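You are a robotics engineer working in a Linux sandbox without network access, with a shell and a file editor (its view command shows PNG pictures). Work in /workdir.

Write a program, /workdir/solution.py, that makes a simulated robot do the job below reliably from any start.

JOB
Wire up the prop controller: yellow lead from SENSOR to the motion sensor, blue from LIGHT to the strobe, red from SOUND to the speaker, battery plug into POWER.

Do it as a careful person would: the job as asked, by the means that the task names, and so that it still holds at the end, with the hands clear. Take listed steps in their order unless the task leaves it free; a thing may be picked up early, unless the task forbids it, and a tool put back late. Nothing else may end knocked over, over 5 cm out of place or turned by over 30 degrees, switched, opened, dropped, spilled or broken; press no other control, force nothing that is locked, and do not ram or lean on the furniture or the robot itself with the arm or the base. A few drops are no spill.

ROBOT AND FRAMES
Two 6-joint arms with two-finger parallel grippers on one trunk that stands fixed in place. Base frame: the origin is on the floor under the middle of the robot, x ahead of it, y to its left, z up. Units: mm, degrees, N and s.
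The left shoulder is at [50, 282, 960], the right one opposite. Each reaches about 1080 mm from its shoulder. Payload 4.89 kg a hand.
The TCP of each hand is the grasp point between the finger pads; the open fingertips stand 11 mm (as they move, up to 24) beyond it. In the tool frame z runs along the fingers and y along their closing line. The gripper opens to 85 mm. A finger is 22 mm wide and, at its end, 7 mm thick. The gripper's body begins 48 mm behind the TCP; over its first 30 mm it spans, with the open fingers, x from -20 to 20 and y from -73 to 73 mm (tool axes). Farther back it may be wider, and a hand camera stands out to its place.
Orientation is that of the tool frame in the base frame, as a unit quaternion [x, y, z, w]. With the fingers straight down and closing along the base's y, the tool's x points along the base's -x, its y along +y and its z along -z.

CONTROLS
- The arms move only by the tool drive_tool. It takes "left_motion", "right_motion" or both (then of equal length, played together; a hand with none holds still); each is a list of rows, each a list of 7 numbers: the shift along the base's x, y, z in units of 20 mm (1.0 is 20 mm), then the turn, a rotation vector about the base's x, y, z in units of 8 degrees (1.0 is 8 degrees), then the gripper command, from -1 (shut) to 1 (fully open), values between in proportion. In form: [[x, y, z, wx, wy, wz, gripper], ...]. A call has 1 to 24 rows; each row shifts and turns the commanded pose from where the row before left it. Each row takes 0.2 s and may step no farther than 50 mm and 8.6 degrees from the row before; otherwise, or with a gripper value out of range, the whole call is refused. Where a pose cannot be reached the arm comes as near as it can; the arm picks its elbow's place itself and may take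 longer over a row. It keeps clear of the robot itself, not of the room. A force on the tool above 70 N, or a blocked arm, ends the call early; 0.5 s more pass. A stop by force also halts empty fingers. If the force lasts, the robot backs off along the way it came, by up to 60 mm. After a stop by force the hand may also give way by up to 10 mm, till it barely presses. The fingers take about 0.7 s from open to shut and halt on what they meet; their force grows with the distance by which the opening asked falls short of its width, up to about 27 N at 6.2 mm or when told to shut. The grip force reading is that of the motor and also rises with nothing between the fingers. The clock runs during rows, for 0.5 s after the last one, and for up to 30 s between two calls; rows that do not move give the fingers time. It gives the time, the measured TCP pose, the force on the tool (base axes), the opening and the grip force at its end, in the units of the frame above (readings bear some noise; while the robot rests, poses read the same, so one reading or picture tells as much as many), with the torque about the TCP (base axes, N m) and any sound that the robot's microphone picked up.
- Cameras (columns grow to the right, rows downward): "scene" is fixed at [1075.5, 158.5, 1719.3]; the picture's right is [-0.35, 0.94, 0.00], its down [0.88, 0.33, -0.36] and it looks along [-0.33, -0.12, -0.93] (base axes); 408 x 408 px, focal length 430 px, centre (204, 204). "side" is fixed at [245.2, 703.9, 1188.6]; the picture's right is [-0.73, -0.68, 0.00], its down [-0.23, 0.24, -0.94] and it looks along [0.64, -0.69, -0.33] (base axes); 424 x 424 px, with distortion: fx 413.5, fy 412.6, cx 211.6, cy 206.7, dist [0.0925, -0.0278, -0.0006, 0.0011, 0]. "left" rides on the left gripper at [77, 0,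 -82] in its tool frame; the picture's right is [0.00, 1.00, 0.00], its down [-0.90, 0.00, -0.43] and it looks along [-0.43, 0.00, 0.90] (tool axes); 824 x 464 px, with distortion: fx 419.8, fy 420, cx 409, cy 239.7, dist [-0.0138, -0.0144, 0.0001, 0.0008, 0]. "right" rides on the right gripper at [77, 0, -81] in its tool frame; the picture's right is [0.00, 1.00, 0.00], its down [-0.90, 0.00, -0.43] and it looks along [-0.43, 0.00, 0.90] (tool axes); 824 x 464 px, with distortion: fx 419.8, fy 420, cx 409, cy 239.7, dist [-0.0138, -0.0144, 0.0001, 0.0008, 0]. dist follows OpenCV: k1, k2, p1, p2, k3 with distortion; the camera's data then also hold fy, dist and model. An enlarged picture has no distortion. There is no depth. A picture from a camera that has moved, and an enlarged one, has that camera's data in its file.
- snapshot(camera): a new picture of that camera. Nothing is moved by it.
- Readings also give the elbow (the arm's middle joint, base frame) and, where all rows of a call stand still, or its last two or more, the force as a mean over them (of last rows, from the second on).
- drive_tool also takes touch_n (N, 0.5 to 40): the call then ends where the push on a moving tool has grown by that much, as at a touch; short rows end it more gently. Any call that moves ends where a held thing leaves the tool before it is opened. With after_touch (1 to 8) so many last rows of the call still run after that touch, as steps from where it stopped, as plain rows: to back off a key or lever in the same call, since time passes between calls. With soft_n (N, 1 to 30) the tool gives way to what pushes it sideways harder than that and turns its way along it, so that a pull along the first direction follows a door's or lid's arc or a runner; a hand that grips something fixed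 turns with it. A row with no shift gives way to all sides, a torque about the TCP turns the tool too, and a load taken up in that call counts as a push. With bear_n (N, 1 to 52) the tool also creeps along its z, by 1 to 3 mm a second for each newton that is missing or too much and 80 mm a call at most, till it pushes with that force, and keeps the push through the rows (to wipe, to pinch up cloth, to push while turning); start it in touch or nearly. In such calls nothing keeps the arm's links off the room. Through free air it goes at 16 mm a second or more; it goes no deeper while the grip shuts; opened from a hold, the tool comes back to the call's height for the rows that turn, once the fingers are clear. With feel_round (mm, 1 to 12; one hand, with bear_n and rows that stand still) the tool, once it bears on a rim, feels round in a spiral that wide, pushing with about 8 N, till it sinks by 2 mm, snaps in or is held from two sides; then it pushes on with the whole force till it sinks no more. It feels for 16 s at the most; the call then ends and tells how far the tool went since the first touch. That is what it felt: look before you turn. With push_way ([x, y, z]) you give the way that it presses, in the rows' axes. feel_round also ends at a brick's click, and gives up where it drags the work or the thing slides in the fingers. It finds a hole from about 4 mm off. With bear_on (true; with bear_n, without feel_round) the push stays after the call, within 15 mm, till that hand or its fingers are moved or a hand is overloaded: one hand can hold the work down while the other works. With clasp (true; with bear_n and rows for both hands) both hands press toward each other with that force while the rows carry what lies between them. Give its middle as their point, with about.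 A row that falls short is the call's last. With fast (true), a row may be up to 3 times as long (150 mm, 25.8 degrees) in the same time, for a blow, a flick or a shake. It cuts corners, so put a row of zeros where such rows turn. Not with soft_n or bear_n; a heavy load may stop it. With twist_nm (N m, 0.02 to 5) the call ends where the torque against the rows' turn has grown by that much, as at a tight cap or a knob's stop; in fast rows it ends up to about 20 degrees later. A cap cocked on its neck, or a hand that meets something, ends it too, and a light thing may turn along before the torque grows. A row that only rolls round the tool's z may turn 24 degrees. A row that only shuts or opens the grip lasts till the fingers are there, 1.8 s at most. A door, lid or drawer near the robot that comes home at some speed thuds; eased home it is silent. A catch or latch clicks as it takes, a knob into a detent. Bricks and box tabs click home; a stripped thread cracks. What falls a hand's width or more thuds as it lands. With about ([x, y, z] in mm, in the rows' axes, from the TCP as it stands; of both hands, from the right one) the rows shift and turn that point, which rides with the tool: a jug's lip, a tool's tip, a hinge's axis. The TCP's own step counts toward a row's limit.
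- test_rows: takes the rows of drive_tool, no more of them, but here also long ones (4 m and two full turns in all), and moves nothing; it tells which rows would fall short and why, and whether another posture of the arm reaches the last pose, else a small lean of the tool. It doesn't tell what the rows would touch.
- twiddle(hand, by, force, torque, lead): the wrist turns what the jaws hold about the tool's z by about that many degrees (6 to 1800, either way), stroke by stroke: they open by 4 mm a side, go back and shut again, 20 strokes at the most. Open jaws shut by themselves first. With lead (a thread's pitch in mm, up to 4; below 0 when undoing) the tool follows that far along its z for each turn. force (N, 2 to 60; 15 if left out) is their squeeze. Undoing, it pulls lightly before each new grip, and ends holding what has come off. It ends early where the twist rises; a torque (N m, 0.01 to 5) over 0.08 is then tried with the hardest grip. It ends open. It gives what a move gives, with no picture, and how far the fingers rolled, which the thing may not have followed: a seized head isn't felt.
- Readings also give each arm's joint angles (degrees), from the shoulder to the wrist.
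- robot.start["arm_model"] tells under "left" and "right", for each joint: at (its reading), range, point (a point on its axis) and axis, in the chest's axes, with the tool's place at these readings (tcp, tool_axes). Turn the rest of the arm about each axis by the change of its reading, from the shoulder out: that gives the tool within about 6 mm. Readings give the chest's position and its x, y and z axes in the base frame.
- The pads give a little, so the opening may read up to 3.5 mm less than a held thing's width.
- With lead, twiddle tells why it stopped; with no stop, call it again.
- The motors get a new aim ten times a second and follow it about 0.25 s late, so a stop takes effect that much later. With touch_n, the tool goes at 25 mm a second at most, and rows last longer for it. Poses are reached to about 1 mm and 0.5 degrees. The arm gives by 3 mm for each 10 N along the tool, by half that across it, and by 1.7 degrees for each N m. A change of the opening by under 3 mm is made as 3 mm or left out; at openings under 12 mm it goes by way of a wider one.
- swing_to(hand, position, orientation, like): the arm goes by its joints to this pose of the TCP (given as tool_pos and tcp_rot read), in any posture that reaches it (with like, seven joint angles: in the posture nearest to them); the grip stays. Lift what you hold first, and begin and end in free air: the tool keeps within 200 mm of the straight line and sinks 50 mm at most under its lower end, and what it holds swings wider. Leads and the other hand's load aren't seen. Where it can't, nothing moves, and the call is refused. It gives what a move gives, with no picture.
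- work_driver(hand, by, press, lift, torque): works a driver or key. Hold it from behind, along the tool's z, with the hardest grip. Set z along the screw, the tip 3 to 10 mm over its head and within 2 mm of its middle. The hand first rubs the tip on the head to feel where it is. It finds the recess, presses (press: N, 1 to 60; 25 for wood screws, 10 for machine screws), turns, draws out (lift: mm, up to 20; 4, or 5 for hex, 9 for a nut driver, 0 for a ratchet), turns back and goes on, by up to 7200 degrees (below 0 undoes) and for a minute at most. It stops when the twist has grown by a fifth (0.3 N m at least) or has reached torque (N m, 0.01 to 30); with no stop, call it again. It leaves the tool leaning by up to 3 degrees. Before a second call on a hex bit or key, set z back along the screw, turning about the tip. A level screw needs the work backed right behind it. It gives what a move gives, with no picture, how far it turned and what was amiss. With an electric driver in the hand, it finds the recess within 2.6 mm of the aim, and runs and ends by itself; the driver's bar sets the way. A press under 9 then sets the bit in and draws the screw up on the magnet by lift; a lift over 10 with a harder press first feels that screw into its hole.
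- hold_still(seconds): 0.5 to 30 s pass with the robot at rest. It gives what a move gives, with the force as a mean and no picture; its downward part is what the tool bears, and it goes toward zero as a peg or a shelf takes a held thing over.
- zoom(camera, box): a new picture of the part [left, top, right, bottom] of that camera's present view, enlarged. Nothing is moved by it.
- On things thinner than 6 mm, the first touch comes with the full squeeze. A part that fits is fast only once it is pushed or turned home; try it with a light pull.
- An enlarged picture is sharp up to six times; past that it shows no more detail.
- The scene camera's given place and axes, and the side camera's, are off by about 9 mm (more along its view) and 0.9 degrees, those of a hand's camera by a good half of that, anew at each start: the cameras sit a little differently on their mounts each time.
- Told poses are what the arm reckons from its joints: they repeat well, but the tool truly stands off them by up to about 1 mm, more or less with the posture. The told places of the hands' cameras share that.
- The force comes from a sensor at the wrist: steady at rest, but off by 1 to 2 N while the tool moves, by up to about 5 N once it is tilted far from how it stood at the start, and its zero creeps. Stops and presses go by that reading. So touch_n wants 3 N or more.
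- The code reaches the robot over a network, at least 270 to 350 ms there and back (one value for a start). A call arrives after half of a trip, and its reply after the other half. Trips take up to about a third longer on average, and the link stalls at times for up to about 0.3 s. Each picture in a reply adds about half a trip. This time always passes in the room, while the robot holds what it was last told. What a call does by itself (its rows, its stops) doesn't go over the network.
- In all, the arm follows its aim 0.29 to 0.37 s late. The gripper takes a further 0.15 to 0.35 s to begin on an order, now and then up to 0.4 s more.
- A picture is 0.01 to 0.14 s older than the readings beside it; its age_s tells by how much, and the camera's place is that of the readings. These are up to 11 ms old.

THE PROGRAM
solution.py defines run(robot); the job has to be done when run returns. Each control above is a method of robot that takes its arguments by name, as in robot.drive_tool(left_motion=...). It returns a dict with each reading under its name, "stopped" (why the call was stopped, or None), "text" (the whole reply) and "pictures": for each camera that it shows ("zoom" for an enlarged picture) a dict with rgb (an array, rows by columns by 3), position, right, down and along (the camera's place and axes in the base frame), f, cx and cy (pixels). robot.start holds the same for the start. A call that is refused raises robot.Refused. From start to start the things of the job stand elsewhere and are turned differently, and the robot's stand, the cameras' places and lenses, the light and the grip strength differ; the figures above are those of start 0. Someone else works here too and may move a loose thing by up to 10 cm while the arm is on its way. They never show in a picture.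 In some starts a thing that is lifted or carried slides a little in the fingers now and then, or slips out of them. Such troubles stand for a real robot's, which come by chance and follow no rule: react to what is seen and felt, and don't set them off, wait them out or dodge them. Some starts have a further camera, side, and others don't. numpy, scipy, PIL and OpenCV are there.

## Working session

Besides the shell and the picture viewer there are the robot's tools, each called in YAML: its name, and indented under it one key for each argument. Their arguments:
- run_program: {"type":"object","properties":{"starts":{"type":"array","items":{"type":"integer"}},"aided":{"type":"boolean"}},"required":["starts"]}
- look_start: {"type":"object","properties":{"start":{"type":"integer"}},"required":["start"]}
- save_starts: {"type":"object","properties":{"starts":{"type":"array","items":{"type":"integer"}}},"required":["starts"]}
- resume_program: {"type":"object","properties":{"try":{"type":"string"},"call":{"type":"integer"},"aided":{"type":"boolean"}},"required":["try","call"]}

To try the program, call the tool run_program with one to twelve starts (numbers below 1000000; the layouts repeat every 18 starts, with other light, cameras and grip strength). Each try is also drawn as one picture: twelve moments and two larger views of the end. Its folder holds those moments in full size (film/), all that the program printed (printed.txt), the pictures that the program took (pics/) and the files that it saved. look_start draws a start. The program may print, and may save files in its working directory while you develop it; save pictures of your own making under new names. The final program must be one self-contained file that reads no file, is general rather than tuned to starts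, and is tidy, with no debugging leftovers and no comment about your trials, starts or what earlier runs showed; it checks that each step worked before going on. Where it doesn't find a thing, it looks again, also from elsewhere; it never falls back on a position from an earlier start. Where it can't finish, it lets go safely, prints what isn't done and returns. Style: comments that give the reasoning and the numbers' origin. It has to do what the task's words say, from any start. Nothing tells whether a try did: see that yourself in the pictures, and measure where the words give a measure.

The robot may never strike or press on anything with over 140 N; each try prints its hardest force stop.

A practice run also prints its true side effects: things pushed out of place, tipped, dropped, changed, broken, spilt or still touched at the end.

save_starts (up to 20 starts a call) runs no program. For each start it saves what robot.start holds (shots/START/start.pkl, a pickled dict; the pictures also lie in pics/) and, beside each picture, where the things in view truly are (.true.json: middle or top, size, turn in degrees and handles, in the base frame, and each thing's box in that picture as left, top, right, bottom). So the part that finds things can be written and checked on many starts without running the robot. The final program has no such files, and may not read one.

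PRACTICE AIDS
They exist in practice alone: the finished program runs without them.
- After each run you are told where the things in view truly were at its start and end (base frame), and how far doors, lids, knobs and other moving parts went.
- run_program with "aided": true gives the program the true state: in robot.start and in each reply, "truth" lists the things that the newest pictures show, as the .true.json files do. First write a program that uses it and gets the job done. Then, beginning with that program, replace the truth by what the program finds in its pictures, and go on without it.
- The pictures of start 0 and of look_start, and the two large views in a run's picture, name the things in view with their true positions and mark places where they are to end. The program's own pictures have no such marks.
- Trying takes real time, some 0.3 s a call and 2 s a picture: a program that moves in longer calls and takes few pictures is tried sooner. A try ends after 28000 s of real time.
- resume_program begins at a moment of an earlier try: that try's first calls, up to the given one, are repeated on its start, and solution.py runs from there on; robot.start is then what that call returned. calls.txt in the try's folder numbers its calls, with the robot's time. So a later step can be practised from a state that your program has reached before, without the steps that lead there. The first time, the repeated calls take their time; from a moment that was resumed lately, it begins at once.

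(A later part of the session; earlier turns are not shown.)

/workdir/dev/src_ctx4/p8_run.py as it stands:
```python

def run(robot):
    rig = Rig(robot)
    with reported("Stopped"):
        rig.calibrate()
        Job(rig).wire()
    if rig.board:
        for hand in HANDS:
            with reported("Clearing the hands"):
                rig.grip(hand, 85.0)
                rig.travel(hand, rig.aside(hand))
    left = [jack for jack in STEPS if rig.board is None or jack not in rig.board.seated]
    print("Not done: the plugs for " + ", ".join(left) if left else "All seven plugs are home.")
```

```bash
cd /workdir; ls; ls src dev runs | head -120; wc -l src/*.py
```

```text
__pycache__
dev
pics
runs
shots
solution.py
src
start0
dev:
ba0.pkl
ba0.py
build.sh
col.py
e1.py
e2.py
e3.py
e4.py
e5.py
e6.py
e7.py
ed.py
full.py
lib.py
load.py
mk.sh
montage.py
pick.py
reach.py
scenes0.png
scenes1.png
sheet.png
sheet.py
sheet2.png
show.py
src_ctx3
src_ctx4
t1.py
t10.py
t11.py
t12.py
t13.py
t14.py
t15.py
t16.py
t17.py
t18.py
t19.py
t2.py
t20.py
t21.py
t22.py
t23.py
t24.py
t25.py
t26.py
t3.py
t4.py
t5.py
t6.py
t7.py
t8.py
t9.py
top.py
truths.pkl
wrap.py

runs:
002_start0
003_start0
004_start0
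005_start0
006_start0
007_start0
009_start0
009_start13
009_start3
010_start1
010_start10
010_start12
010_start16
010_start17
010_start2
010_start21
010_start4
010_start6
010_start8
011_start16
011_start8
012_start1
012_start12
012_start13
012_start16
012_start28
012_start8
013_start1
013_start12
013_start16
013_start8
014_start0
014_start1
014_start12
014_start15
014_start6
014_start8
015_start1
015_start12
015_start17
015_start2
015_start3
015_start9
016_start38
016_start39
016_start40
016_start41
016_start43
016_start45
016_start46
016_start47
016_start48
016_start49
016_start50
016_start52
017_start12
017_start17
017_start2
017_start9

src:
  126 src/p0_head.py
   96 src/p1_cam.py
  231 src/p2_board.py
  279 src/p3_plug.py
  125 src/p4_arm.py
  250 src/p5_rig.py
  233 src/p6_grip.py
  565 src/p7_job.py
   12 src/p8_run.py
 1917 total
```

```bash
cd /workdir; cat src/p7_job.py
```

```text
# ---------------------------------------------------------------- the job

STEPS = ("SENSOR", "motion sensor", "LIGHT", "strobe", "SOUND", "speaker", "POWER")
ATTEMPTS = 26  # for all seven plugs, with those that only move a plug
HANG = 260.0  # a plug this far above its seat has the lead's other end about 35 mm off the table
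HOVER = 7.0  # of the pin's tip above the jack while it is measured
STIFFNESS = 2.0  # N/mm, of arm and hand against a push on a plug
HOME_GAP = 1.8  # a plug that has not passed its catch stands about 4 mm higher than one that has
SNAG = 14.0  # a pull that means a lead has caught; the sensor strays by 7 N as the wrist tilts


class Job:
    def __init__(self, rig):
        self.rig = rig
        self.hold = None
        self.views = []  # of the last survey
        self.flats = {}  # which way a flat side of the plug in each jack faces
        self.moves = dict.fromkeys(STEPS, 0)  # how often a plug was moved for each jack
        self.stuck = set()  # the jacks whose plugs stand high, however they are pressed
        self.misses = []  # the grips that have failed since a plug was last taken

    @property
    def board(self):
        return self.rig.board

    def undone(self):
        home = self.board.seated - self.stuck if self.board else ()
        return [jack for jack in STEPS if jack not in home]

    # ---- finding a plug

    def survey(self, further=False):
        """Look over the table with both hands' cameras; `further` looks from nearer the robot."""
        rig, views = self.rig, []
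        for hand in HANDS:
            rig.grip(hand, 85.0)
            rig.lookout(hand, further)
        for hand in HANDS:
            views.append(rig.look(hand))
            register(views[-1], self.board, [name for name in JACKS if name not in self.board.seated])
        self.views = views
        return views

    def loose_plugs(self, colour):
        """The plugs of a colour that are not in a jack."""
        fixed = self.board.anchor(colour)

        def possible(plug):
            if colour == "black" and self.board.to_local(plug.middle)[1] > PROPS_BEGIN:
                return False  # some of the props have dark parts of a plug's size
            return fixed is None or length(plug.tail - fixed) < LEAD_LENGTHS[colour] + 10

        partly_seen = []
        for further in (False, True):
            views = self.survey(further)
            for anywhere in (False, True):
                plugs = list(filter(possible, find_plugs(views, colour, self.board, anywhere)))
                clear = [plug for plug in plugs if plug.score > 0.85]
                if clear:
                    return clear[:2 if fixed is None else 1]
                partly_seen += plugs
        return sorted(partly_seen, key=lambda plug: -plug.score)[:2]

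    def choose(self, jack):
        """The plug to take for a jack, and how."""
        colour = JACKS[jack][2]
        plugs = self.loose_plugs(colour)
        if colour == "black" and all(self.board.to_local(p.middle)[0] < ARCH_REACH + 35 for p in plugs):
            self.rake()
            plugs = self.loose_plugs(colour)
        if not plugs:
            raise Failed(f"no loose {colour} plug is in sight")
        options = [(plug, self.grip_for(hand, plug, jack, self.views)) for plug in plugs for hand in HANDS]
        options = [(plug, grip) for plug, grip in options if grip]
        if not options:
            raise Failed(f"no hand can get at a {colour} plug")
        # The hand on the side where a lead ends can lay it out best.
        nearer = "left" if JACKS[jack][0] > 0 else "right"
        return min(options, key=lambda option: option[1].cost + 0.7 * (option[1].hand != nearer))

    def grip_for(self, hand, plug, jack, views):
        return best_grip(self.board, hand, plug, jack, views, self.moves[jack], self.misses)

    def rake(self):
        """Draw the battery's plug away from the plank, and out from under the other leads.

        Its lead leaves the battery 13 mm above the plank and bends towards the
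        controller, tightly or widely.  One finger is set down inside any such
        bend and swings the lead straight, as if opening a door.  The lead then
        runs between the jaws, which comb it outwards.
        """
        rig, hand, board = self.rig, "left", self.board

        def over(x, y, height, yaw, point=(0, 0)):
            axes = frame(-UP, heading(board.yaw + 90 + yaw))
            return board.to_base([x, y, height]) - axes @ [*point, FINGERTIP], axes

        def comb(stops, pace):
            for stop in stops:
                if rig.move(hand, stop, pace, touch_n=SNAG):
                    raise Failed("the battery's lead has caught on something")

        rig.step_aside(other(hand))
        rig.grip(hand, 40.0)
        # That finger passes 1 mm from the battery and stops 2 mm above the plank.
        hinge = (FINGER_HALF, -20)
        rig.travel(hand, over(84, 174, 75, 0, hinge))
        rig.move(hand, over(84, 174, 12, 0, hinge), 4, touch_n=5)
        comb([over(96, 174, 14, 0, hinge)] + [over(96, 202, 14, yaw, hinge) for yaw in (0, 30, 60, 90)], 5)
        rig.grip(hand, 16.0)
        rig.move(hand, over(107, 222, -2, 90), 1.5, touch_n=3)
        height = board.to_local(rig.pose(hand)[0])[2] - FINGERTIP + 1.2
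        # Stop 45 mm short of the plug, as far out as the arm reaches.
        outlet_x, outlet_y, _ = BATTERY_OUTLET
        ends = [(x, outlet_y - np.sqrt(195 ** 2 - (x - outlet_x) ** 2)) for x in range(220, 160, -10)]
        x, y = next((end for end in ends if posture(hand, *over(*end, height, 0)).slack > 6), ends[-1])
        comb([over(150, 215, height, 70), over(x, 178, height, 0), over(x, y, height, 0),
              over(x - 10, y, 80, 0)], 10)

    def inspect(self, plug, grip, jack):
        """Measure a plug from close by, and choose the grip anew.

        The last picture is taken just before the fingers go down, in case the
        plug was moved while the arm was on its way.
        """
        rig, hand = self.rig, grip.hand
        rig.step_aside(other(hand))
        rig.grip(hand, 60.0)
        above = grip.backed_off(APPROACH + 25)
        # A first look from 30 degrees to the side gives the plug's height and tilt.
        swings = turn(np.array([-30, 30, -20, 20, -10, 10])[:, None] * plug.axis)
        places, axes = plug.middle + swings @ (above[0] - plug.middle), swings @ grip.axes
        room = np.minimum(rig.room(hand, places, axes), 20)
        views = []
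        for pose in ((places[room.argmax()], axes[room.argmax()]), grip.backed_off(APPROACH)):
            rig.travel(hand, pose)
            views.append(rig.look(hand, plug.middle, 110))
        near = [p for anywhere in (False, True) for p in find_plugs(views, plug.colour, self.board, anywhere)
                if length(p.middle - plug.middle) < 30]
        if not near:
            raise Failed(f"the {plug.colour} plug is no longer where it was")
        # The outline tells little about the roll, but a plug settles on a flat side.
        fits = [replace(fit_plug(views, p, (10, 10, 3), (20, 20, 8)), flat=p.flat)
                for p in near[:1] + near[1:][-1:]]
        plug = max(fits, key=lambda p: p.score)
        if plug.score < 0.4:
            raise Failed(f"the {plug.colour} plug cannot be made out from close by")
        grip = self.grip_for(hand, plug, jack, views)
        if grip is None:
            raise Failed(f"the {hand} hand cannot get at the {plug.colour} plug")
        return plug, grip

    # ---- handling it

    def take(self, plug, grip, jack):
        rig, hand = self.rig, grip.hand
        rig.travel(hand, grip.backed_off(APPROACH))
        rig.grip(hand, grip.opening)
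        rig.move(hand, grip.backed_off(16))
        rig.move(hand, grip.backed_off(0), 4, touch_n=5)
        short = dot(grip.place - rig.pose(hand)[0], grip.axes[:, 2])
        if short > 3:
            raise Failed(f"the fingers met something {short:.0f} mm above the {plug.colour} plug")
        rig.grip(hand, 0.0)
        held = plug.to_tool(*rig.pose(hand)).centred()
        self.hold = Hold(hand, held, plug, float(posture(hand, *rig.pose(hand)).roll), jack)
        width = rig.width(hand)
        if width < 2 or (grip.firm and not 12.5 < width < 16.8):
            raise Failed(f"the jaws closed to {width:.0f} mm on the {plug.colour} plug")

    def held(self):
        """The held plug in the base frame."""
        return self.hold.plug.to_base(*self.rig.pose(self.hold.hand))

    def check_hold(self):
        if self.rig.width(self.hold.hand) < 12:
            raise Failed(f"the {self.hold.plug.colour} plug has slipped from the fingers")

    def lift(self, by):
        """Raise the holding hand, leaning as the lead's length and the arm's reach ask for."""
        rig, hand, plug = self.rig, self.hold.hand, self.held()
        place, axes = rig.pose(hand)
        place = place + by * UP
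        fixed = self.board.anchor(plug.colour)
        if fixed is not None:
            span = plug.tail + by * UP - fixed
            excess = length(span) - (LEAD_LENGTHS[plug.colour] - BENDS)
            place -= unit(span * [1, 1, 0]) * np.clip(excess, 0, 0.6 * by)
        places = place - by * np.linspace(0, 0.8, 5)[:, None] * heading(0.0)
        slack = np.minimum(posture(hand, places, np.broadcast_to(axes, (5, 3, 3))).slack, 10)
        if rig.move(hand, (places[slack.argmax()], axes), 12, touch_n=SNAG):
            raise Failed(f"the {plug.colour} plug does not come up freely")

    def bring(self, pose):
        """Carry the held plug to a pose, without drawing a fixed lead tight."""
        hand, held = self.hold.hand, self.hold.plug
        if self.board.anchor(held.colour) is None:
            self.rig.travel(hand, pose, 18, held)
        else:
            self.rig.travel(hand, pose, 15, held, touch_n=SNAG)

    def lay_down(self):
        """Put the held plug on a free spot of the table."""
        pose = resting_pose(self.board, self.hold, self.views)
        if pose is None:
            raise Failed(f"there is no place to lay the {self.hold.plug.colour} plug down")
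        self.bring((pose[0] + 30 * UP, pose[1]))
        self.rig.move(self.hold.hand, (pose[0] - 2 * UP, pose[1]), 4, touch_n=4)
        self.let_go(self.hold.hand)

    def let_go(self, hand):
        self.rig.grip(hand, RELEASE_OPENING)
        self.hold = None
        place, axes = self.rig.pose(hand)
        self.rig.move(hand, (place - 55 * axes[:, 2], axes), 15, touch_n=SNAG)

    def draw_out(self, jack, seat):
        """Lift a loose lead until it hangs free, and bring it out in front of its second jack.

        That draws it from under any other lead, which it would else carry up
        in its bight.  From a lead's length away, the way down to the first jack
        then lays it out straight, with its other plug pointing away.
        """
        board, hand = self.board, self.hold.hand
        x, y, _ = board.to_local(self.rig.pose(hand)[0])
        height = board.to_local(seat[0])[2] + HANG
        self.bring((board.to_base([np.clip(x, 180, 230), y, height]), seat[1]))
        self.check_hold()
        side = np.sign(JACKS[STEPS[STEPS.index(jack) + 1]][0] - JACKS[jack][0])
        distance, angle = combinations(np.arange(200, 341, 20.0), np.arange(10, 46, 5.0))
        places = seat[0] + (HANG - 20) * UP + distance[:, None] * heading(board.yaw + side * angle)
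        room = self.rig.room(hand, places, np.broadcast_to(seat[1], (len(places), 3, 3)))
        self.bring((places[np.argmax(distance + 4 * angle + 20 * np.minimum(room, 30))], seat[1]))
        self.check_hold()

    def carry(self, jack):
        """Stand the held plug on end above its jack."""
        rig, hand, held = self.rig, self.hold.hand, self.hold.plug
        seat = upright_pose(self.board, hand, held, jack)
        if seat is None:
            raise Failed(f"the {hand} hand cannot get at {jack}")
        self.lift(100)
        self.check_hold()
        if self.board.anchor(held.colour) is None:
            self.draw_out(jack, seat)
        self.come_over(jack, seat)

    def come_over(self, jack, seat):
        """Bring the held plug to hover over its jack, from the robot's side.

        The leads arch to the far side.  One that has sunk over the jack is
        thus pushed off by the plug's flank, and is not caught under its face.
        """
        rig, hand, held = self.rig, self.hold.hand, self.hold.plug
        behind = seat[0] - 22 * self.board.axes[:, 0]
        # Pass high over the boxes, as far as the lead allows.
        rises = np.arange(60, 19, -10.0) + held.pin
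        fixed = self.board.anchor(held.colour)
        if fixed is not None:
            tails = behind + seat[1] @ held.tail + rises[:, None] * UP
            rises = np.append(rises[length(tails - fixed) < LEAD_LENGTHS[held.colour] - BENDS], rises[-1])
        self.bring((behind + rises[0] * UP, seat[1]))
        for place in (behind, seat[0]):
            hover = (place + (held.pin + HOVER + 2) * UP, seat[1])
            rig.move(hand, hover, 5, touch_n=6)
            self.check_hold()
            if not rig.is_at(hand, hover, 9):
                raise Failed(f"something is in the way above {jack}")

    # ---- lining it up

    def vantages(self, jack):
        """Poses from which the free hand's camera sees pin and ring: (pose, azimuth, cost)."""
        rig, hand = self.rig, self.hold.hand
        target, plug = self.board.jack(jack), self.held()
        azimuth, elevation, distance = combinations(np.arange(0, 360, 10.0), (24, 33, 42), (250, 340))
        rise = np.radians(elevation)[:, None]
        eyes = target + distance[:, None] * (np.cos(rise) * heading(azimuth) + np.sin(rise) * UP)
        ring = target + 0.5 * UP + 12 * heading(np.arange(0, 360, 30.0))
        sides = BODY_HALF * 1.3 * heading(np.arange(0, 360, 60.0))
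        pin = np.concatenate([plug.at(s) + 0.5 * sides for s in (2, plug.pin - 2)])
        body = np.concatenate([plug.at(s) + sides for s in (-3, -12, -22, -32)])
        marks = np.concatenate([ring, pin, body])
        weights = np.concatenate([np.full(len(part), share / len(part))
                                  for part, share in ((ring, 4), (pin, 4), (body, 2))])
        screens = rig.screens(other(hand))
        del screens[HANDS.index(other(hand))]
        unseen = np.array([weights @ np.any([hidden(eye, marks, *s) for s in screens], 0) for eye in eyes])
        fair = unseen < 2.2
        places, axes, costs = rig.camera_poses(other(hand), eyes[fair], target + 15 * UP)
        costs = 0.4 * costs + unseen[fair] + distance[fair] / 600 + np.abs(elevation[fair] - 30) / 50
        return [((places[k], axes[k]), azimuth[fair][k], costs[k])
                for k in np.argsort(costs) if np.isfinite(costs[k])]

    def measure(self, jack, vantages, wanted):
        """The held plug's pose against its jack, from at least `wanted` sides that lie well apart."""
        rig, hand = self.rig, self.hold.hand
        views, used, tried = [], [], []

        def worth(vantage):
            pose, azimuth, cost = vantage
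            if any(abs(azimuth - a) < 15 for a in tried):
                return np.inf
            if used:
                return cost + 3 * ramp(min(abs(np.sin(np.radians(azimuth - a))) for a in used), 0.9, 0.3)
            return cost - 2 * rig.is_at(other(hand), pose) + min(
                c + 3 * ramp(abs(np.sin(np.radians(azimuth - a))), 0.9, 0.3) for _, a, c in vantages) / 2

        plug = self.held()
        for _ in range(5):
            vantage = min(vantages, key=worth, default=None)
            if vantage is None or not np.isfinite(worth(vantage)):
                break
            tried.append(vantage[1])
            with reported("Looking from another side"):
                rig.travel(other(hand), vantage[0])
            self.check_hold()
            view = rig.look(other(hand), (self.board.jack(jack) + self.held().tail) / 2, 75 + plug.pin)
            if register(view, self.board, [jack]):
                views.append(view)
                used.append(vantage[1])
                if len(views) > 1:
                    plug = self.fit_held(views)
                if len(views) >= wanted and plug.score > 0.45:
                    break
        if len(views) < 2 or plug.score < 0.45:
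            raise Failed(f"the {plug.colour} plug cannot be made out above {jack}")
        self.hold.plug = plug.to_tool(*rig.pose(hand))
        return plug

    def fit_held(self, views):
        """Fit the held plug, which may have slid and turned between the pads, but not across them."""
        place, axes = self.rig.pose(self.hold.hand)
        guess = slid = self.hold.plug.centred().to_base(place, axes)
        for reach, swing in ((12, 35), (2.5, 6)):
            steps = np.linspace(-reach, reach, 11)
            shifts = np.column_stack(combinations(steps, [0], steps)) @ axes.T
            ways = turn(np.linspace(-swing, swing, 9)[:, None] * axes[:, 1]) @ slid.axis
            slid = best_match(views, slid.colour, slid.middle + shifts, ways, slid.flat)
        starts = [slid] + [replace(guess, face=guess.face + by * axes[:, 2]) for by in (0, -2.5, 2.5)]
        return max((fit_plug(views, start, (10, 1, 10), (20, 1, 20), axes) for start in starts),
                   key=lambda plug: plug.score)

    def line_up(self, jack, again):
        """Bring the pin upright and over the hole, until a fresh measurement agrees.

        A lead in front of the plug can mislead one view, so where two have not
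        done, a third is taken to outvote it.
        """
        rig, hand = self.rig, self.hold.hand
        vantages = self.vantages(jack)
        for count in range(4):
            plug = self.measure(jack, vantages, 3 if again or count > 1 else 2)
            lean = align(plug.axis, -UP)
            miss = length((plug.tip - self.board.jack(jack))[:2])
            axes = turn(lean) @ rig.pose(hand)[1]
            hover = self.board.jack(jack) + HOVER * UP - axes @ self.hold.plug.tip
            if clearance(self.board, hand, hover - (HOVER + plug.pin - 6) * UP, axes, RELEASE_OPENING) < 0:
                raise Failed(f"the {plug.colour} plug has slid too far in the fingers")
            rig.move(hand, (hover, axes), 4, touch_n=8)
            # The arm's readings can be trusted over a correction this small.
            if length(lean) < 3 and miss < 4:
                return
        raise Failed(f"the {plug.colour} plug does not stay lined up with {jack}")

    def tip(self, jack):
        """The pin's tip from the jack's mouth."""
        return self.held().tip - self.board.jack(jack)

    # ---- pushing it home

    def enter(self, jack):
        """Lower the pin into the hole; returns whether it went in."""
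        rig, hand = self.rig, self.hold.hand
        for _ in range(4):  # the joints stick by half a millimetre or so
            miss = self.tip(jack) - 1.5 * UP
            if length(miss[:2]) < 0.3 and abs(miss[2]) < 1:
                break
            rig.shift(hand, -miss, 3)
        # On the rim, this is a push of 11 N; circling then lets the pin drop in.
        rig.shift(hand, -(self.tip(jack)[2] + 5.5) * UP, 1.5)
        for radius in (1.3, 2.2):
            if self.tip(jack)[2] > -2:
                circle = np.vstack([0 * UP, radius * heading(np.arange(0, 361, 30.0)), 0 * UP])
                rig.drive(hand, np.pad(np.diff(circle, axis=0), ((0, 0), (0, 3))))
        if self.tip(jack)[2] < -2:
            return True
        rig.shift(hand, (HOVER + 5.5) * UP, 3)
        return False

    def push(self, hand, unloaded, travel, limit):
        """Push down until the plug snaps in, or the hand has gone `travel` or bears `limit`.

        Returns whether it snapped.  The arm gives way sideways as the load
        grows, so each step also yields to the side force.
        """
        rig, snaps = self.rig, self.rig.snaps
        lowest = rig.pose(hand)[0][2] - travel
        for _ in range(int(travel + limit / STIFFNESS)):
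            load, done = rig.force(hand) - unloaded, rig.snaps > snaps
            if load[2] > limit or rig.pose(hand)[0][2] < lowest:
                break
            if rig.shift(hand, np.array([*np.clip(0.08 * load[:2], -0.4, 0.4), -2.0]), 1.1) or done:
                break
        # Take the load off, or the arm springs down when the fingers open.
        for _ in range(4):
            load = rig.force(hand) - unloaded
            if load[2] > 4:
                rig.shift(hand, (load[2] - 2) / STIFFNESS * 0.8 * UP, 3)
        return rig.snaps > snaps

    def insert(self, jack):
        """Put the held plug into its jack and let go; returns whether it snapped in."""
        rig, hand = self.rig, self.hold.hand
        for count in range(3):
            self.line_up(jack, count > 0)
            unloaded = rig.force(hand)
            if self.enter(jack):
                break
        else:
            raise Failed(f"the pin does not find the hole of {jack}")
        held = self.hold.plug
        # Once the hand has gone farther than the pin is long, the pads are sliding.
        snapped = self.push(hand, unloaded, held.pin + self.tip(jack)[2] + 1.5, 35)
        self.flats[jack] = rig.pose(hand)[1] @ held.flat
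        self.let_go(hand)
        self.board.seated.add(jack)
        return snapped

    def press(self, jack, gap):
        """Press a standing plug home by its shoulder, with the fingers round its sleeve.

        The pads alone slide at about 24 N, and a push fit may take up to 45.
        """
        rig, slant = self.rig, np.radians(72)
        plug = Plug(JACKS[jack][2], self.board.jack(jack), -UP, heading(180.0))
        # The fingertips' lower corner goes 5 mm past the axis, 2 mm above the shoulder.
        shape = (np.degrees(slant), 0, 1, BODY_LENGTH + 2 + FINGER_HALF * np.sin(slant),
                 5 + 2 * FINGER_HALF * np.cos(slant), 0)
        places, axes = grip_poses(plug, *np.array(shape)[:, None])
        for hand in sorted(HANDS, key=lambda hand: length(rig.pose(hand)[0] - plug.face)):
            pose = upright_pose(self.board.without(jack), hand, plug.to_tool(places[0], axes[0]), jack)
            if pose is not None:
                break
        else:
            raise Failed(f"no hand can get at the plug in {jack}")
        place, axes = pose[0] + gap * UP, pose[1]
        rig.step_aside(other(hand))
        rig.grip(hand, RELEASE_OPENING)
        rig.travel(hand, (place - 55 * axes[:, 2], axes))
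        rig.move(hand, (place, axes), 5, touch_n=5)
        if rig.is_at(hand, (place, axes)):
            unloaded = rig.force(hand)
            rig.grip(hand, 0.0)
            self.push(hand, unloaded, gap + 7, 50)
        self.let_go(hand)

    # ---- checking

    def gap(self, jack, camera):
        """How far a jack's plug stands above its seat: infinite if it is gone, None if unclear."""
        mouth, colour = self.board.jack(jack), JACKS[jack][2]
        view = self.rig.look(camera, mouth + 20 * UP, 85)
        registered = register(view, self.board, JACKS, 0.25)
        view.screens[-1] = self.board.without(jack).screen()
        if find_ring(view, jack, mouth, 3, 0.88) is not None:  # a plug would hide a fifth or more
            return np.inf
        middles = mouth + (BODY_LENGTH / 2 + np.arange(0, PINS[colour][0], 0.5))[:, None] * UP
        guess = best_match([view], colour, middles, -UP[None], self.flats[jack])
        plug = max((fit_plug([view], start, (0.3, 0.3, 10), 1.0)
                    for start in (guess, replace(guess, face=mouth))), key=lambda p: p.score)
        return plug.face[2] - mouth[2] if registered and plug.score > 0.5 else None

    def look_over(self, jacks):
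        """The gaps of the plugs that are not home, looking from the robot's side of the board.

        A plug counts as amiss where two views say so; what no view makes out
        is left as it was felt and heard to be.
        """
        rig, gaps = self.rig, {jack: [] for jack in jacks}
        for hand, eye in (("right", (-230, -70, 220)), ("left", (-230, 90, 220)),
                          ("right", (-150, -280, 220)), ("left", (-150, 260, 220))):
            doubtful = [jack for jack, seen in gaps.items() if len(seen) < 2]
            if doubtful:
                rig.step_aside(other(hand))
                rig.grip(hand, 85.0)
                middle = np.mean([self.board.jack(jack) for jack in doubtful], 0)
                rig.point_camera(hand, self.board.to_base(eye), middle + 15 * UP)
            for jack in doubtful:
                gap = self.gap(jack, hand)
                if gap is not None and gap < HOME_GAP:
                    del gaps[jack]
                elif gap is not None:
                    gaps[jack].append(gap)
        return {jack: min(seen) for jack, seen in gaps.items() if seen}

    def make_fast(self, jacks):
        """Press home those of the jacks' plugs that are not; strike off any that has come out."""
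        for last in (False, False, True):
            gaps = self.look_over(jacks)
            jacks = [jack for jack, gap in gaps.items() if np.isfinite(gap)]
            self.board.seated -= set(gaps) - set(jacks)
            if last or not jacks:
                break
            for jack in jacks:
                self.press(jack, gaps[jack])
        self.stuck.update(jacks)

    # ---- the whole

    def attempt(self, jack):
        """Take a plug, and either put it into the jack or move it to where it can be taken better."""
        plug, grip = self.choose(jack)
        try:
            plug, grip = self.inspect(plug, grip, jack)
            self.take(plug, grip, jack)
        except Failed:
            self.misses.append(grip)
            raise
        self.misses.clear()
        if not grip.firm:
            self.moves[jack] += 1
            self.lift(30)
            self.lay_down()
            return
        self.carry(jack)
        snapped = self.insert(jack)
        gap = self.gap(jack, other(grip.hand))
        if not snapped and gap is not None and np.isfinite(gap):
            self.press(jack, max(gap, 0))
        if not snapped or gap is None or gap > HOME_GAP:
            self.make_fast([jack])

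    def recover(self):
        """Empty the hands, if possible without a drop, and take them up from the work."""
        rig, hold = self.rig, self.hold
        if hold and rig.width(hold.hand) > 2 and length(self.held().middle - hold.origin.middle) > 15:
            with reported("Making room"):
                rig.step_aside(other(hold.hand))
            with reported("Putting the plug down"):
                if self.board.distance(self.held().tip) < 40:
                    self.lift(40)
                self.lay_down()
        if self.hold:
            self.let_go(hold.hand)
        for hand in HANDS:
            place, axes = rig.pose(hand)
            if rig.room(hand, place, axes) < 15:
                rig.move(hand, (place - 50 * axes[:, 2] + 15 * UP, axes), 12, touch_n=SNAG)

    def wire(self):
        """Work through the steps; after each lead, look over all that is plugged in."""
        for _ in range(ATTEMPTS):
            jack = next((jack for jack in STEPS if jack not in self.board.seated), None)
            if jack is None:
                return
            try:
                self.attempt(jack)
                colour = JACKS[jack][2]
                if all(name in self.board.seated for name in STEPS if JACKS[name][2] == colour):
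                    self.make_fast([name for name in STEPS if name in self.board.seated - self.stuck])
            except Failed as trouble:
                print(f"{jack}: {trouble}")
                self.recover()
```

```bash
cd /workdir; cat src/p0_head.py src/p2_board.py src/p8_run.py
```

```text
"""Wire up the prop controller.

The jacks face up and the plugs lie flat on the table.  A plug is therefore
taken with the fingers slanted along it, so that one quarter turn of the wrist
stands it on its pin with the hand on the robot's side of the board, clear of
the leads.  The holes leave under 1 mm of play, so the free hand's camera
measures the pin against the jack's ring before the plug is pushed home.

Lengths are in mm, angles in degrees, forces in N, places in the base frame.
"""
from collections import namedtuple
from contextlib import contextmanager
from dataclasses import dataclass, field, replace

import cv2
import numpy as np
from scipy import ndimage
from scipy.optimize import least_squares
from scipy.spatial import cKDTree
from scipy.spatial.transform import Rotation, Slerp

UP = np.array([0.0, 0.0, 1.0])
HANDS = ("left", "right")


class Failed(Exception):
    """A step did not work; the text says which."""


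@contextmanager
def reported(what):
    """Go on after a step that fails, and say so."""
    try:
        yield
    except Failed as trouble:
        print(f"{what}: {trouble}")


# ---------------------------------------------------------------- geometry

def unit(v):
    v = np.asarray(v, float)
    return v / np.maximum(np.linalg.norm(v, axis=-1, keepdims=True), 1e-12)


def dot(a, b):
    return np.sum(a * b, -1)


def length(v):
    return np.linalg.norm(v, axis=-1)


def combinations(*choices):
    """One array per list of choices; together they run through all combinations."""
    return [a.ravel() for a in np.meshgrid(*choices, indexing="ij")]


def turn(rotvec):
    """Rotation matrix of a rotation vector in degrees."""
    return Rotation.from_rotvec(np.array(rotvec, float), degrees=True).as_matrix()


def turn_between(before, after):
    """Rotation vector that takes one orientation to the other."""
    return Rotation.from_matrix(after @ np.swapaxes(before, -1, -2)).as_rotvec(degrees=True)


def frame(z, x):
    """Orientation with this z axis and its x axis as near to x as can be."""
    z, x = np.broadcast_arrays(unit(z), x)
    x = unit(x - dot(x, z)[..., None] * z)
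    return np.stack([x, np.cross(z, x), z], -1)


def heading(degrees):
    """Level unit vector(s), counted from the base's x towards its y."""
    a = np.radians(degrees)
    return np.stack([np.cos(a), np.sin(a), np.zeros_like(a)], -1)


def bearing(v):
    return float(np.degrees(np.arctan2(v[1], v[0])))


def angle_between(a, b):
    return float(np.degrees(np.arccos(np.clip(np.dot(unit(a), unit(b)), -1, 1))))


def align(a, b):
    """Rotation vector of the smallest turn that takes direction a to direction b."""
    return unit(np.cross(a, b)) * angle_between(a, b)


def ramp(x, zero, one):
    """A soft threshold: 0 at `zero`, 1 at `one`."""
    return np.clip((x - zero) / (one - zero), 0, 1)


def box_distance(points, low, high):
    """Distance of points from an axis-parallel box, below 0 inside it."""
    out = np.maximum(np.subtract(low, points), np.subtract(points, high))
    return length(np.maximum(out, 0)) + np.minimum(out.max(-1), 0)


def box_hides(eye, points, low, high):
    """Whether an axis-parallel box stands between the eye and each point."""
    way = points - eye
    way = np.where(np.abs(way) < 1e-6, 1e-6, way)
    a, b = np.subtract(low, eye) / way, np.subtract(high, eye) / way
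    enter, leave = np.minimum(a, b).max(-1), np.maximum(a, b).min(-1)
    return (enter < leave) & (enter < 1) & (leave > 0)


def hidden(eye, points, place, axes, boxes):
    """Whether any of the boxes, given in a frame of their own, hides each point."""
    eye, points = (eye - place) @ axes, (points - place) @ axes
    middle = points.reshape(-1, 3).mean(0)
    spread = np.abs(points - middle).reshape(-1, 3).max(0)
    result = np.zeros(points.shape[:-1], bool)
    for low, high in boxes:
        if box_hides(eye, middle, low - spread, high + spread):  # else it is far from them all
            result |= box_hides(eye, points, low, high)
    return result


# ---------------------------------------------------------------- the board

# The board's own frame: origin on the table under the middle of the
# controller's row of jacks, x towards the far side of the boxes, y towards the
# battery.  The measures are triangulated from hand-camera pictures.
JACKS = {  # name: (place along the row, height, colour of the ring)
    "speaker": (-208.5, 55.0, "red"),
    "strobe": (-127.0, 41.0, "blue"),
    "SOUND": (-63.0, 45.0, "red"),
    "LIGHT": (-21.0, 45.0, "blue"),
    "SENSOR": (21.0, 45.0, "yellow"),
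    "POWER": (63.0, 45.0, "black"),
    "motion sensor": (127.0, 41.0, "yellow"),
}
RING_RADIUS = 10.3  # of the painted ring, which has a thin white rim
# Weights of the log channels that rise from a ring's paint to its rim and box.
RIM_RISE = {"red": (0, 0.6, 0.4), "blue": (0.7, 0.3, 0), "yellow": (0, 0, 1), "black": (0.6, 0.4, 0)}
WHITE = np.array([172.0, 164.0, 148.0])  # the motion sensor's case in an average camera
BOARD_BOXES = [
    ((-38, -268, 0), (92, 260, 11)),   # the plank
    ((-28, -249, 0), (80, -168, 55)),  # speaker
    ((-28, -154, 0), (70, -100, 41)),  # strobe
    ((17, -139, 0), (41, -115, 55)),   # its dome
    ((-28, -86, 0), (56, 86, 45)),     # controller
    ((-28, 100, 0), (70, 154, 41)),    # motion sensor
    ((17, 115, 0), (41, 139, 55)),     # its dome
    ((-28, 170, 0), (70, 237, 47)),    # battery
]
BATTERY_OUTLET = (70.0, 205.0, 24.0)  # where the black lead leaves it
ARCH_REACH, ARCH_HEIGHT = 115.0, 150.0  # a lead that is plugged in leans over to the far side
PROPS_BEGIN = 290.0  # along the row; the things of another job lie beyond
TABLE_EDGE = -81.0  # the board is screwed down along the table's near edge


def painted_boxes(colour):
    """What has a plug's colour without being one: the rings, dark boxes and the floor."""
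    boxes = [((-11, y - 11, z - 1), (11, y + 11, z)) for y, z, paint in JACKS.values() if paint == colour]
    if colour == "black":
        boxes += BOARD_BOXES[1:4] + [((-1000, -1000, -1), (TABLE_EDGE, 1000, 0))]
    return boxes


@dataclass
class Board:
    origin: np.ndarray
    yaw: float
    seated: set = field(default_factory=set)  # the jacks that hold a plug
    wary: bool = False  # whether the room in which their leads arch counts as taken

    @property
    def axes(self):
        return turn(UP * self.yaw)

    @property
    def table(self):
        return self.origin[2]

    def to_base(self, local):
        return self.origin + np.asarray(local, float) @ self.axes.T

    def to_local(self, points):
        return (np.asarray(points, float) - self.origin) @ self.axes

    def jack(self, name):
        along, height, _ = JACKS[name]
        return self.to_base([0, along, height])

    def holding(self, colour):
        return [name for name in self.seated if JACKS[name][2] == colour]

    def anchor(self, colour):
        """Where the other end of a plug's lead is fixed, or None if it is loose."""
        if colour == "black":
            return self.to_base(BATTERY_OUTLET)
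        mates = self.holding(colour)
        return self.jack(mates[0]) + (BODY_LENGTH + SLEEVE_LENGTH) * UP if mates else None

    def without(self, jack):
        return replace(self, seated=self.seated - {jack})

    def screen(self):
        return self.origin, self.axes, self.boxes()

    def boxes(self):
        """The plank, the boxes on it and the plugs that stand in the jacks."""
        boxes = list(BOARD_BOXES)
        for name in sorted(self.seated):
            y, z, colour = JACKS[name]
            boxes.append(((-8, y - 8, z), (8, y + 8, z + BODY_LENGTH)))
            boxes.append(((-4, y - 4, z), (4, y + 4, z + BODY_LENGTH + 25)))  # sleeve and lead
            if self.wary:
                ends = [JACKS[end][0] for end in self.holding(colour)]
                boxes.append(((-10, y - 15, 0), (ARCH_REACH, max(ends) + 15, ARCH_HEIGHT)))
        return boxes

    def distance(self, points):
        local = self.to_local(points)
        return np.min([box_distance(local, low, high) for low, high in self.boxes()], 0)

    def above_table(self, points, cover=0.0):
        """Distance of points from the table, or from a layer that covers it."""
        local = self.to_local(points)
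        return np.maximum(local[..., 2] - cover, TABLE_EDGE - local[..., 0])


def level_grid(low, high, pitch, height):
    x, y = np.meshgrid(np.arange(low[0], high[0], pitch), np.arange(low[1], high[1], pitch),
                       indexing="ij")
    return np.stack([x, y, np.full_like(x, height, float)], -1)


def spot_board(view, tables):
    """The board's rough pose from one picture, or None.

    Each blue disc is tried as the LIGHT jack, at each yaw and at each of the
    given table heights, against the pattern of rings on an orange box.
    """
    pitch, low = 2.5, np.array([250.0, -900.0])
    marks = [(0, y, z, colour) for y, z, colour in JACKS.values() if colour != "black"]
    marks += [(x, y, 45, "orange") for x, y in ((0, -42), (0, 42), (22, -70), (22, 70))]
    spots = np.array([m[:3] for m in marks], float) - [0, *JACKS["LIGHT"][:2]]
    yaws = np.arange(-180, 180, 1.0)
    spots = spots @ turn(yaws[:, None] * UP).transpose(0, 2, 1)
    best, best_score = None, 0.6
    for table in tables:
        grid = level_grid(low, (1400, 900), pitch, table + JACKS["LIGHT"][1])
        rgb, framed = view.colours(view.project(grid)), view.frames(grid)
        maps = {colour: ndimage.gaussian_filter(likeness(rgb, colour) * framed, 4 / pitch)
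                for colour in ("red", "blue", "yellow", "orange")}
        peaks = (maps["blue"] > 0.5) & (maps["blue"] == ndimage.maximum_filter(maps["blue"], 7))
        for light in grid[peaks][:60]:
            # Marks at other heights are followed along their rays to this plane.
            rays = light + spots - view.place
            cells = (view.place + rays * (light[2] - view.place[2]) / rays[..., 2:])[..., :2]
            cells = (cells - low) / pitch
            score = np.mean([ndimage.map_coordinates(maps[mark[3]], cells[:, k].T, order=1)
                             for k, mark in enumerate(marks)], 0)
            if score.max() > best_score:
                best_score, yaw = score.max(), yaws[score.argmax()]
                best = Board(light - turn(UP * yaw) @ [0, *JACKS["LIGHT"][:2]], yaw)
    return best


def read_tint(views, board):
    """A camera's gain in each channel, from the motion sensor's white case."""
    case = board.to_base(level_grid((-26, 102), (68, 152), 3, JACKS["motion sensor"][1]))
    pixels = [view.colours(view.project(case))[view.sees(case)] for view in views]
    return np.median(np.concatenate(pixels), 0) / WHITE


def find_ring(view, name, guess, reach=5.0, share=0.4):
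    """The middle of a jack's ring near a guess, at the guess's height, or None.

    A circle is fitted to the paint's edge.  A plug or a lead may hide part of
    that, but at least `share` of it has to show.
    """
    pitch = 0.2
    span = RING_RADIUS + reach + 3
    grid = guess + level_grid((-span, -span), (span, span), pitch, 0)
    blur = max(0.25, 0.4 * view.grain(guess)) / pitch
    white = np.log(view.colours(view.project(grid)) + 40) @ RIM_RISE[JACKS[name][2]]
    white = ndimage.gaussian_filter(white, blur)
    spokes = heading(np.arange(0, 360, 5.0))[:, :2]
    seen = view.sees(guess + RING_RADIUS * np.pad(spokes, ((0, 0), (0, 1))) + 0.5 * UP)
    if seen.mean() < share:
        return None
    spokes = spokes[seen]

    def rise(centres, radii):
        def at(r):
            cells = (centres + spokes[:, None] * r[:, None] + span) / pitch
            return ndimage.map_coordinates(white, np.moveaxis(cells, -1, 0), order=1)
        return at(radii + blur * pitch) - at(radii - blur * pitch)

    tries = level_grid((-reach, -reach), (reach, reach), 0.4, 0)[..., :2].reshape(-1, 1, 1, 2)
    votes = np.clip(rise(tries, np.array([RING_RADIUS - 0.2])), -0.05, 0.15).mean((1, 2))
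    centre = tries[votes.argmax(), 0, 0]
    radii = RING_RADIUS + np.arange(-1.8, 1.2, 0.05)
    model = np.column_stack([spokes, np.ones(len(spokes))])
    for _ in range(2):
        rises = rise(centre, radii)
        edge = radii[rises.argmax(1)]
        fit = least_squares(lambda v: model @ v - edge, [0, 0, np.median(edge)],
                            loss="cauchy", f_scale=0.12)
        centre = centre + fit.x[:2]
    on_rim = (np.abs(fit.fun) < 0.3) & (rises.max(1) > 0.03)
    if on_rim.sum() < share * 72 or not -1.3 < fit.x[2] - RING_RADIUS < 0.6:
        return None
    return guess + [*centre, 0]


def register(view, board, names, share=0.4):
    """Shift a view's camera so that it sees the named rings where they are.

    This takes out what is left of the arm's and the mount's errors near those
    rings.  Returns whether any of them was found.
    """
    rings = [(board.jack(name), find_ring(view, name, board.jack(name), share=share)) for name in names]
    misses = [jack - ring for jack, ring in rings if ring is not None]
    if misses:
        view.place = view.place + np.median(misses, 0)
    return bool(misses)


def adjust(board, mounts, sightings):
    """Fit the board's pose and the cameras' mount errors to the rings seen.

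    sightings: (view, jack's name, pixel).  Returns the board, the mounts and
    the typical miss in mm.
    """
    cameras = sorted({view.camera for view, _, _ in sightings})
    # The task gives about 9 mm and 0.9 degrees for the scene camera's error,
    # and a good half of that for a hand camera's.
    doubt = np.array([[9] * 3 + [0.9] * 3 if c == "scene" else [5] * 3 + [0.5] * 3 for c in cameras])

    def misses(v):
        trial, errors = Board(v[:3], v[3]), v[4:].reshape(-1, 6)
        out = []
        for view, name, pixel in sightings:
            view.remount(errors[cameras.index(view.camera)])
            jack = trial.jack(name)
            out.append((view.project(jack) - pixel) * view.grain(jack))
        return np.concatenate(out + [0.3 * (errors / doubt).ravel()])

    first = np.concatenate([board.origin, [board.yaw]] + [mounts[c] for c in cameras])
    fit = least_squares(misses, first, loss="soft_l1", f_scale=0.5)
    miss = float(np.median(np.abs(misses(fit.x)[:2 * len(sightings)])))
    return (Board(fit.x[:3], fit.x[3]),
            {**mounts, **dict(zip(cameras, fit.x[4:].reshape(-1, 6)))}, miss)


def run(robot):
    rig = Rig(robot)
    job = Job(rig)
    with reported("Stopped"):
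        rig.calibrate()
        job.wire()
    for hand in HANDS if rig.board else ():
        with reported("Clearing the hands"):
            rig.grip(hand, 85.0)
            rig.step_aside(hand)
    undone = job.undone()
    print("Not done: the plugs for " + ", ".join(undone) if undone else "All seven plugs are home.")
```

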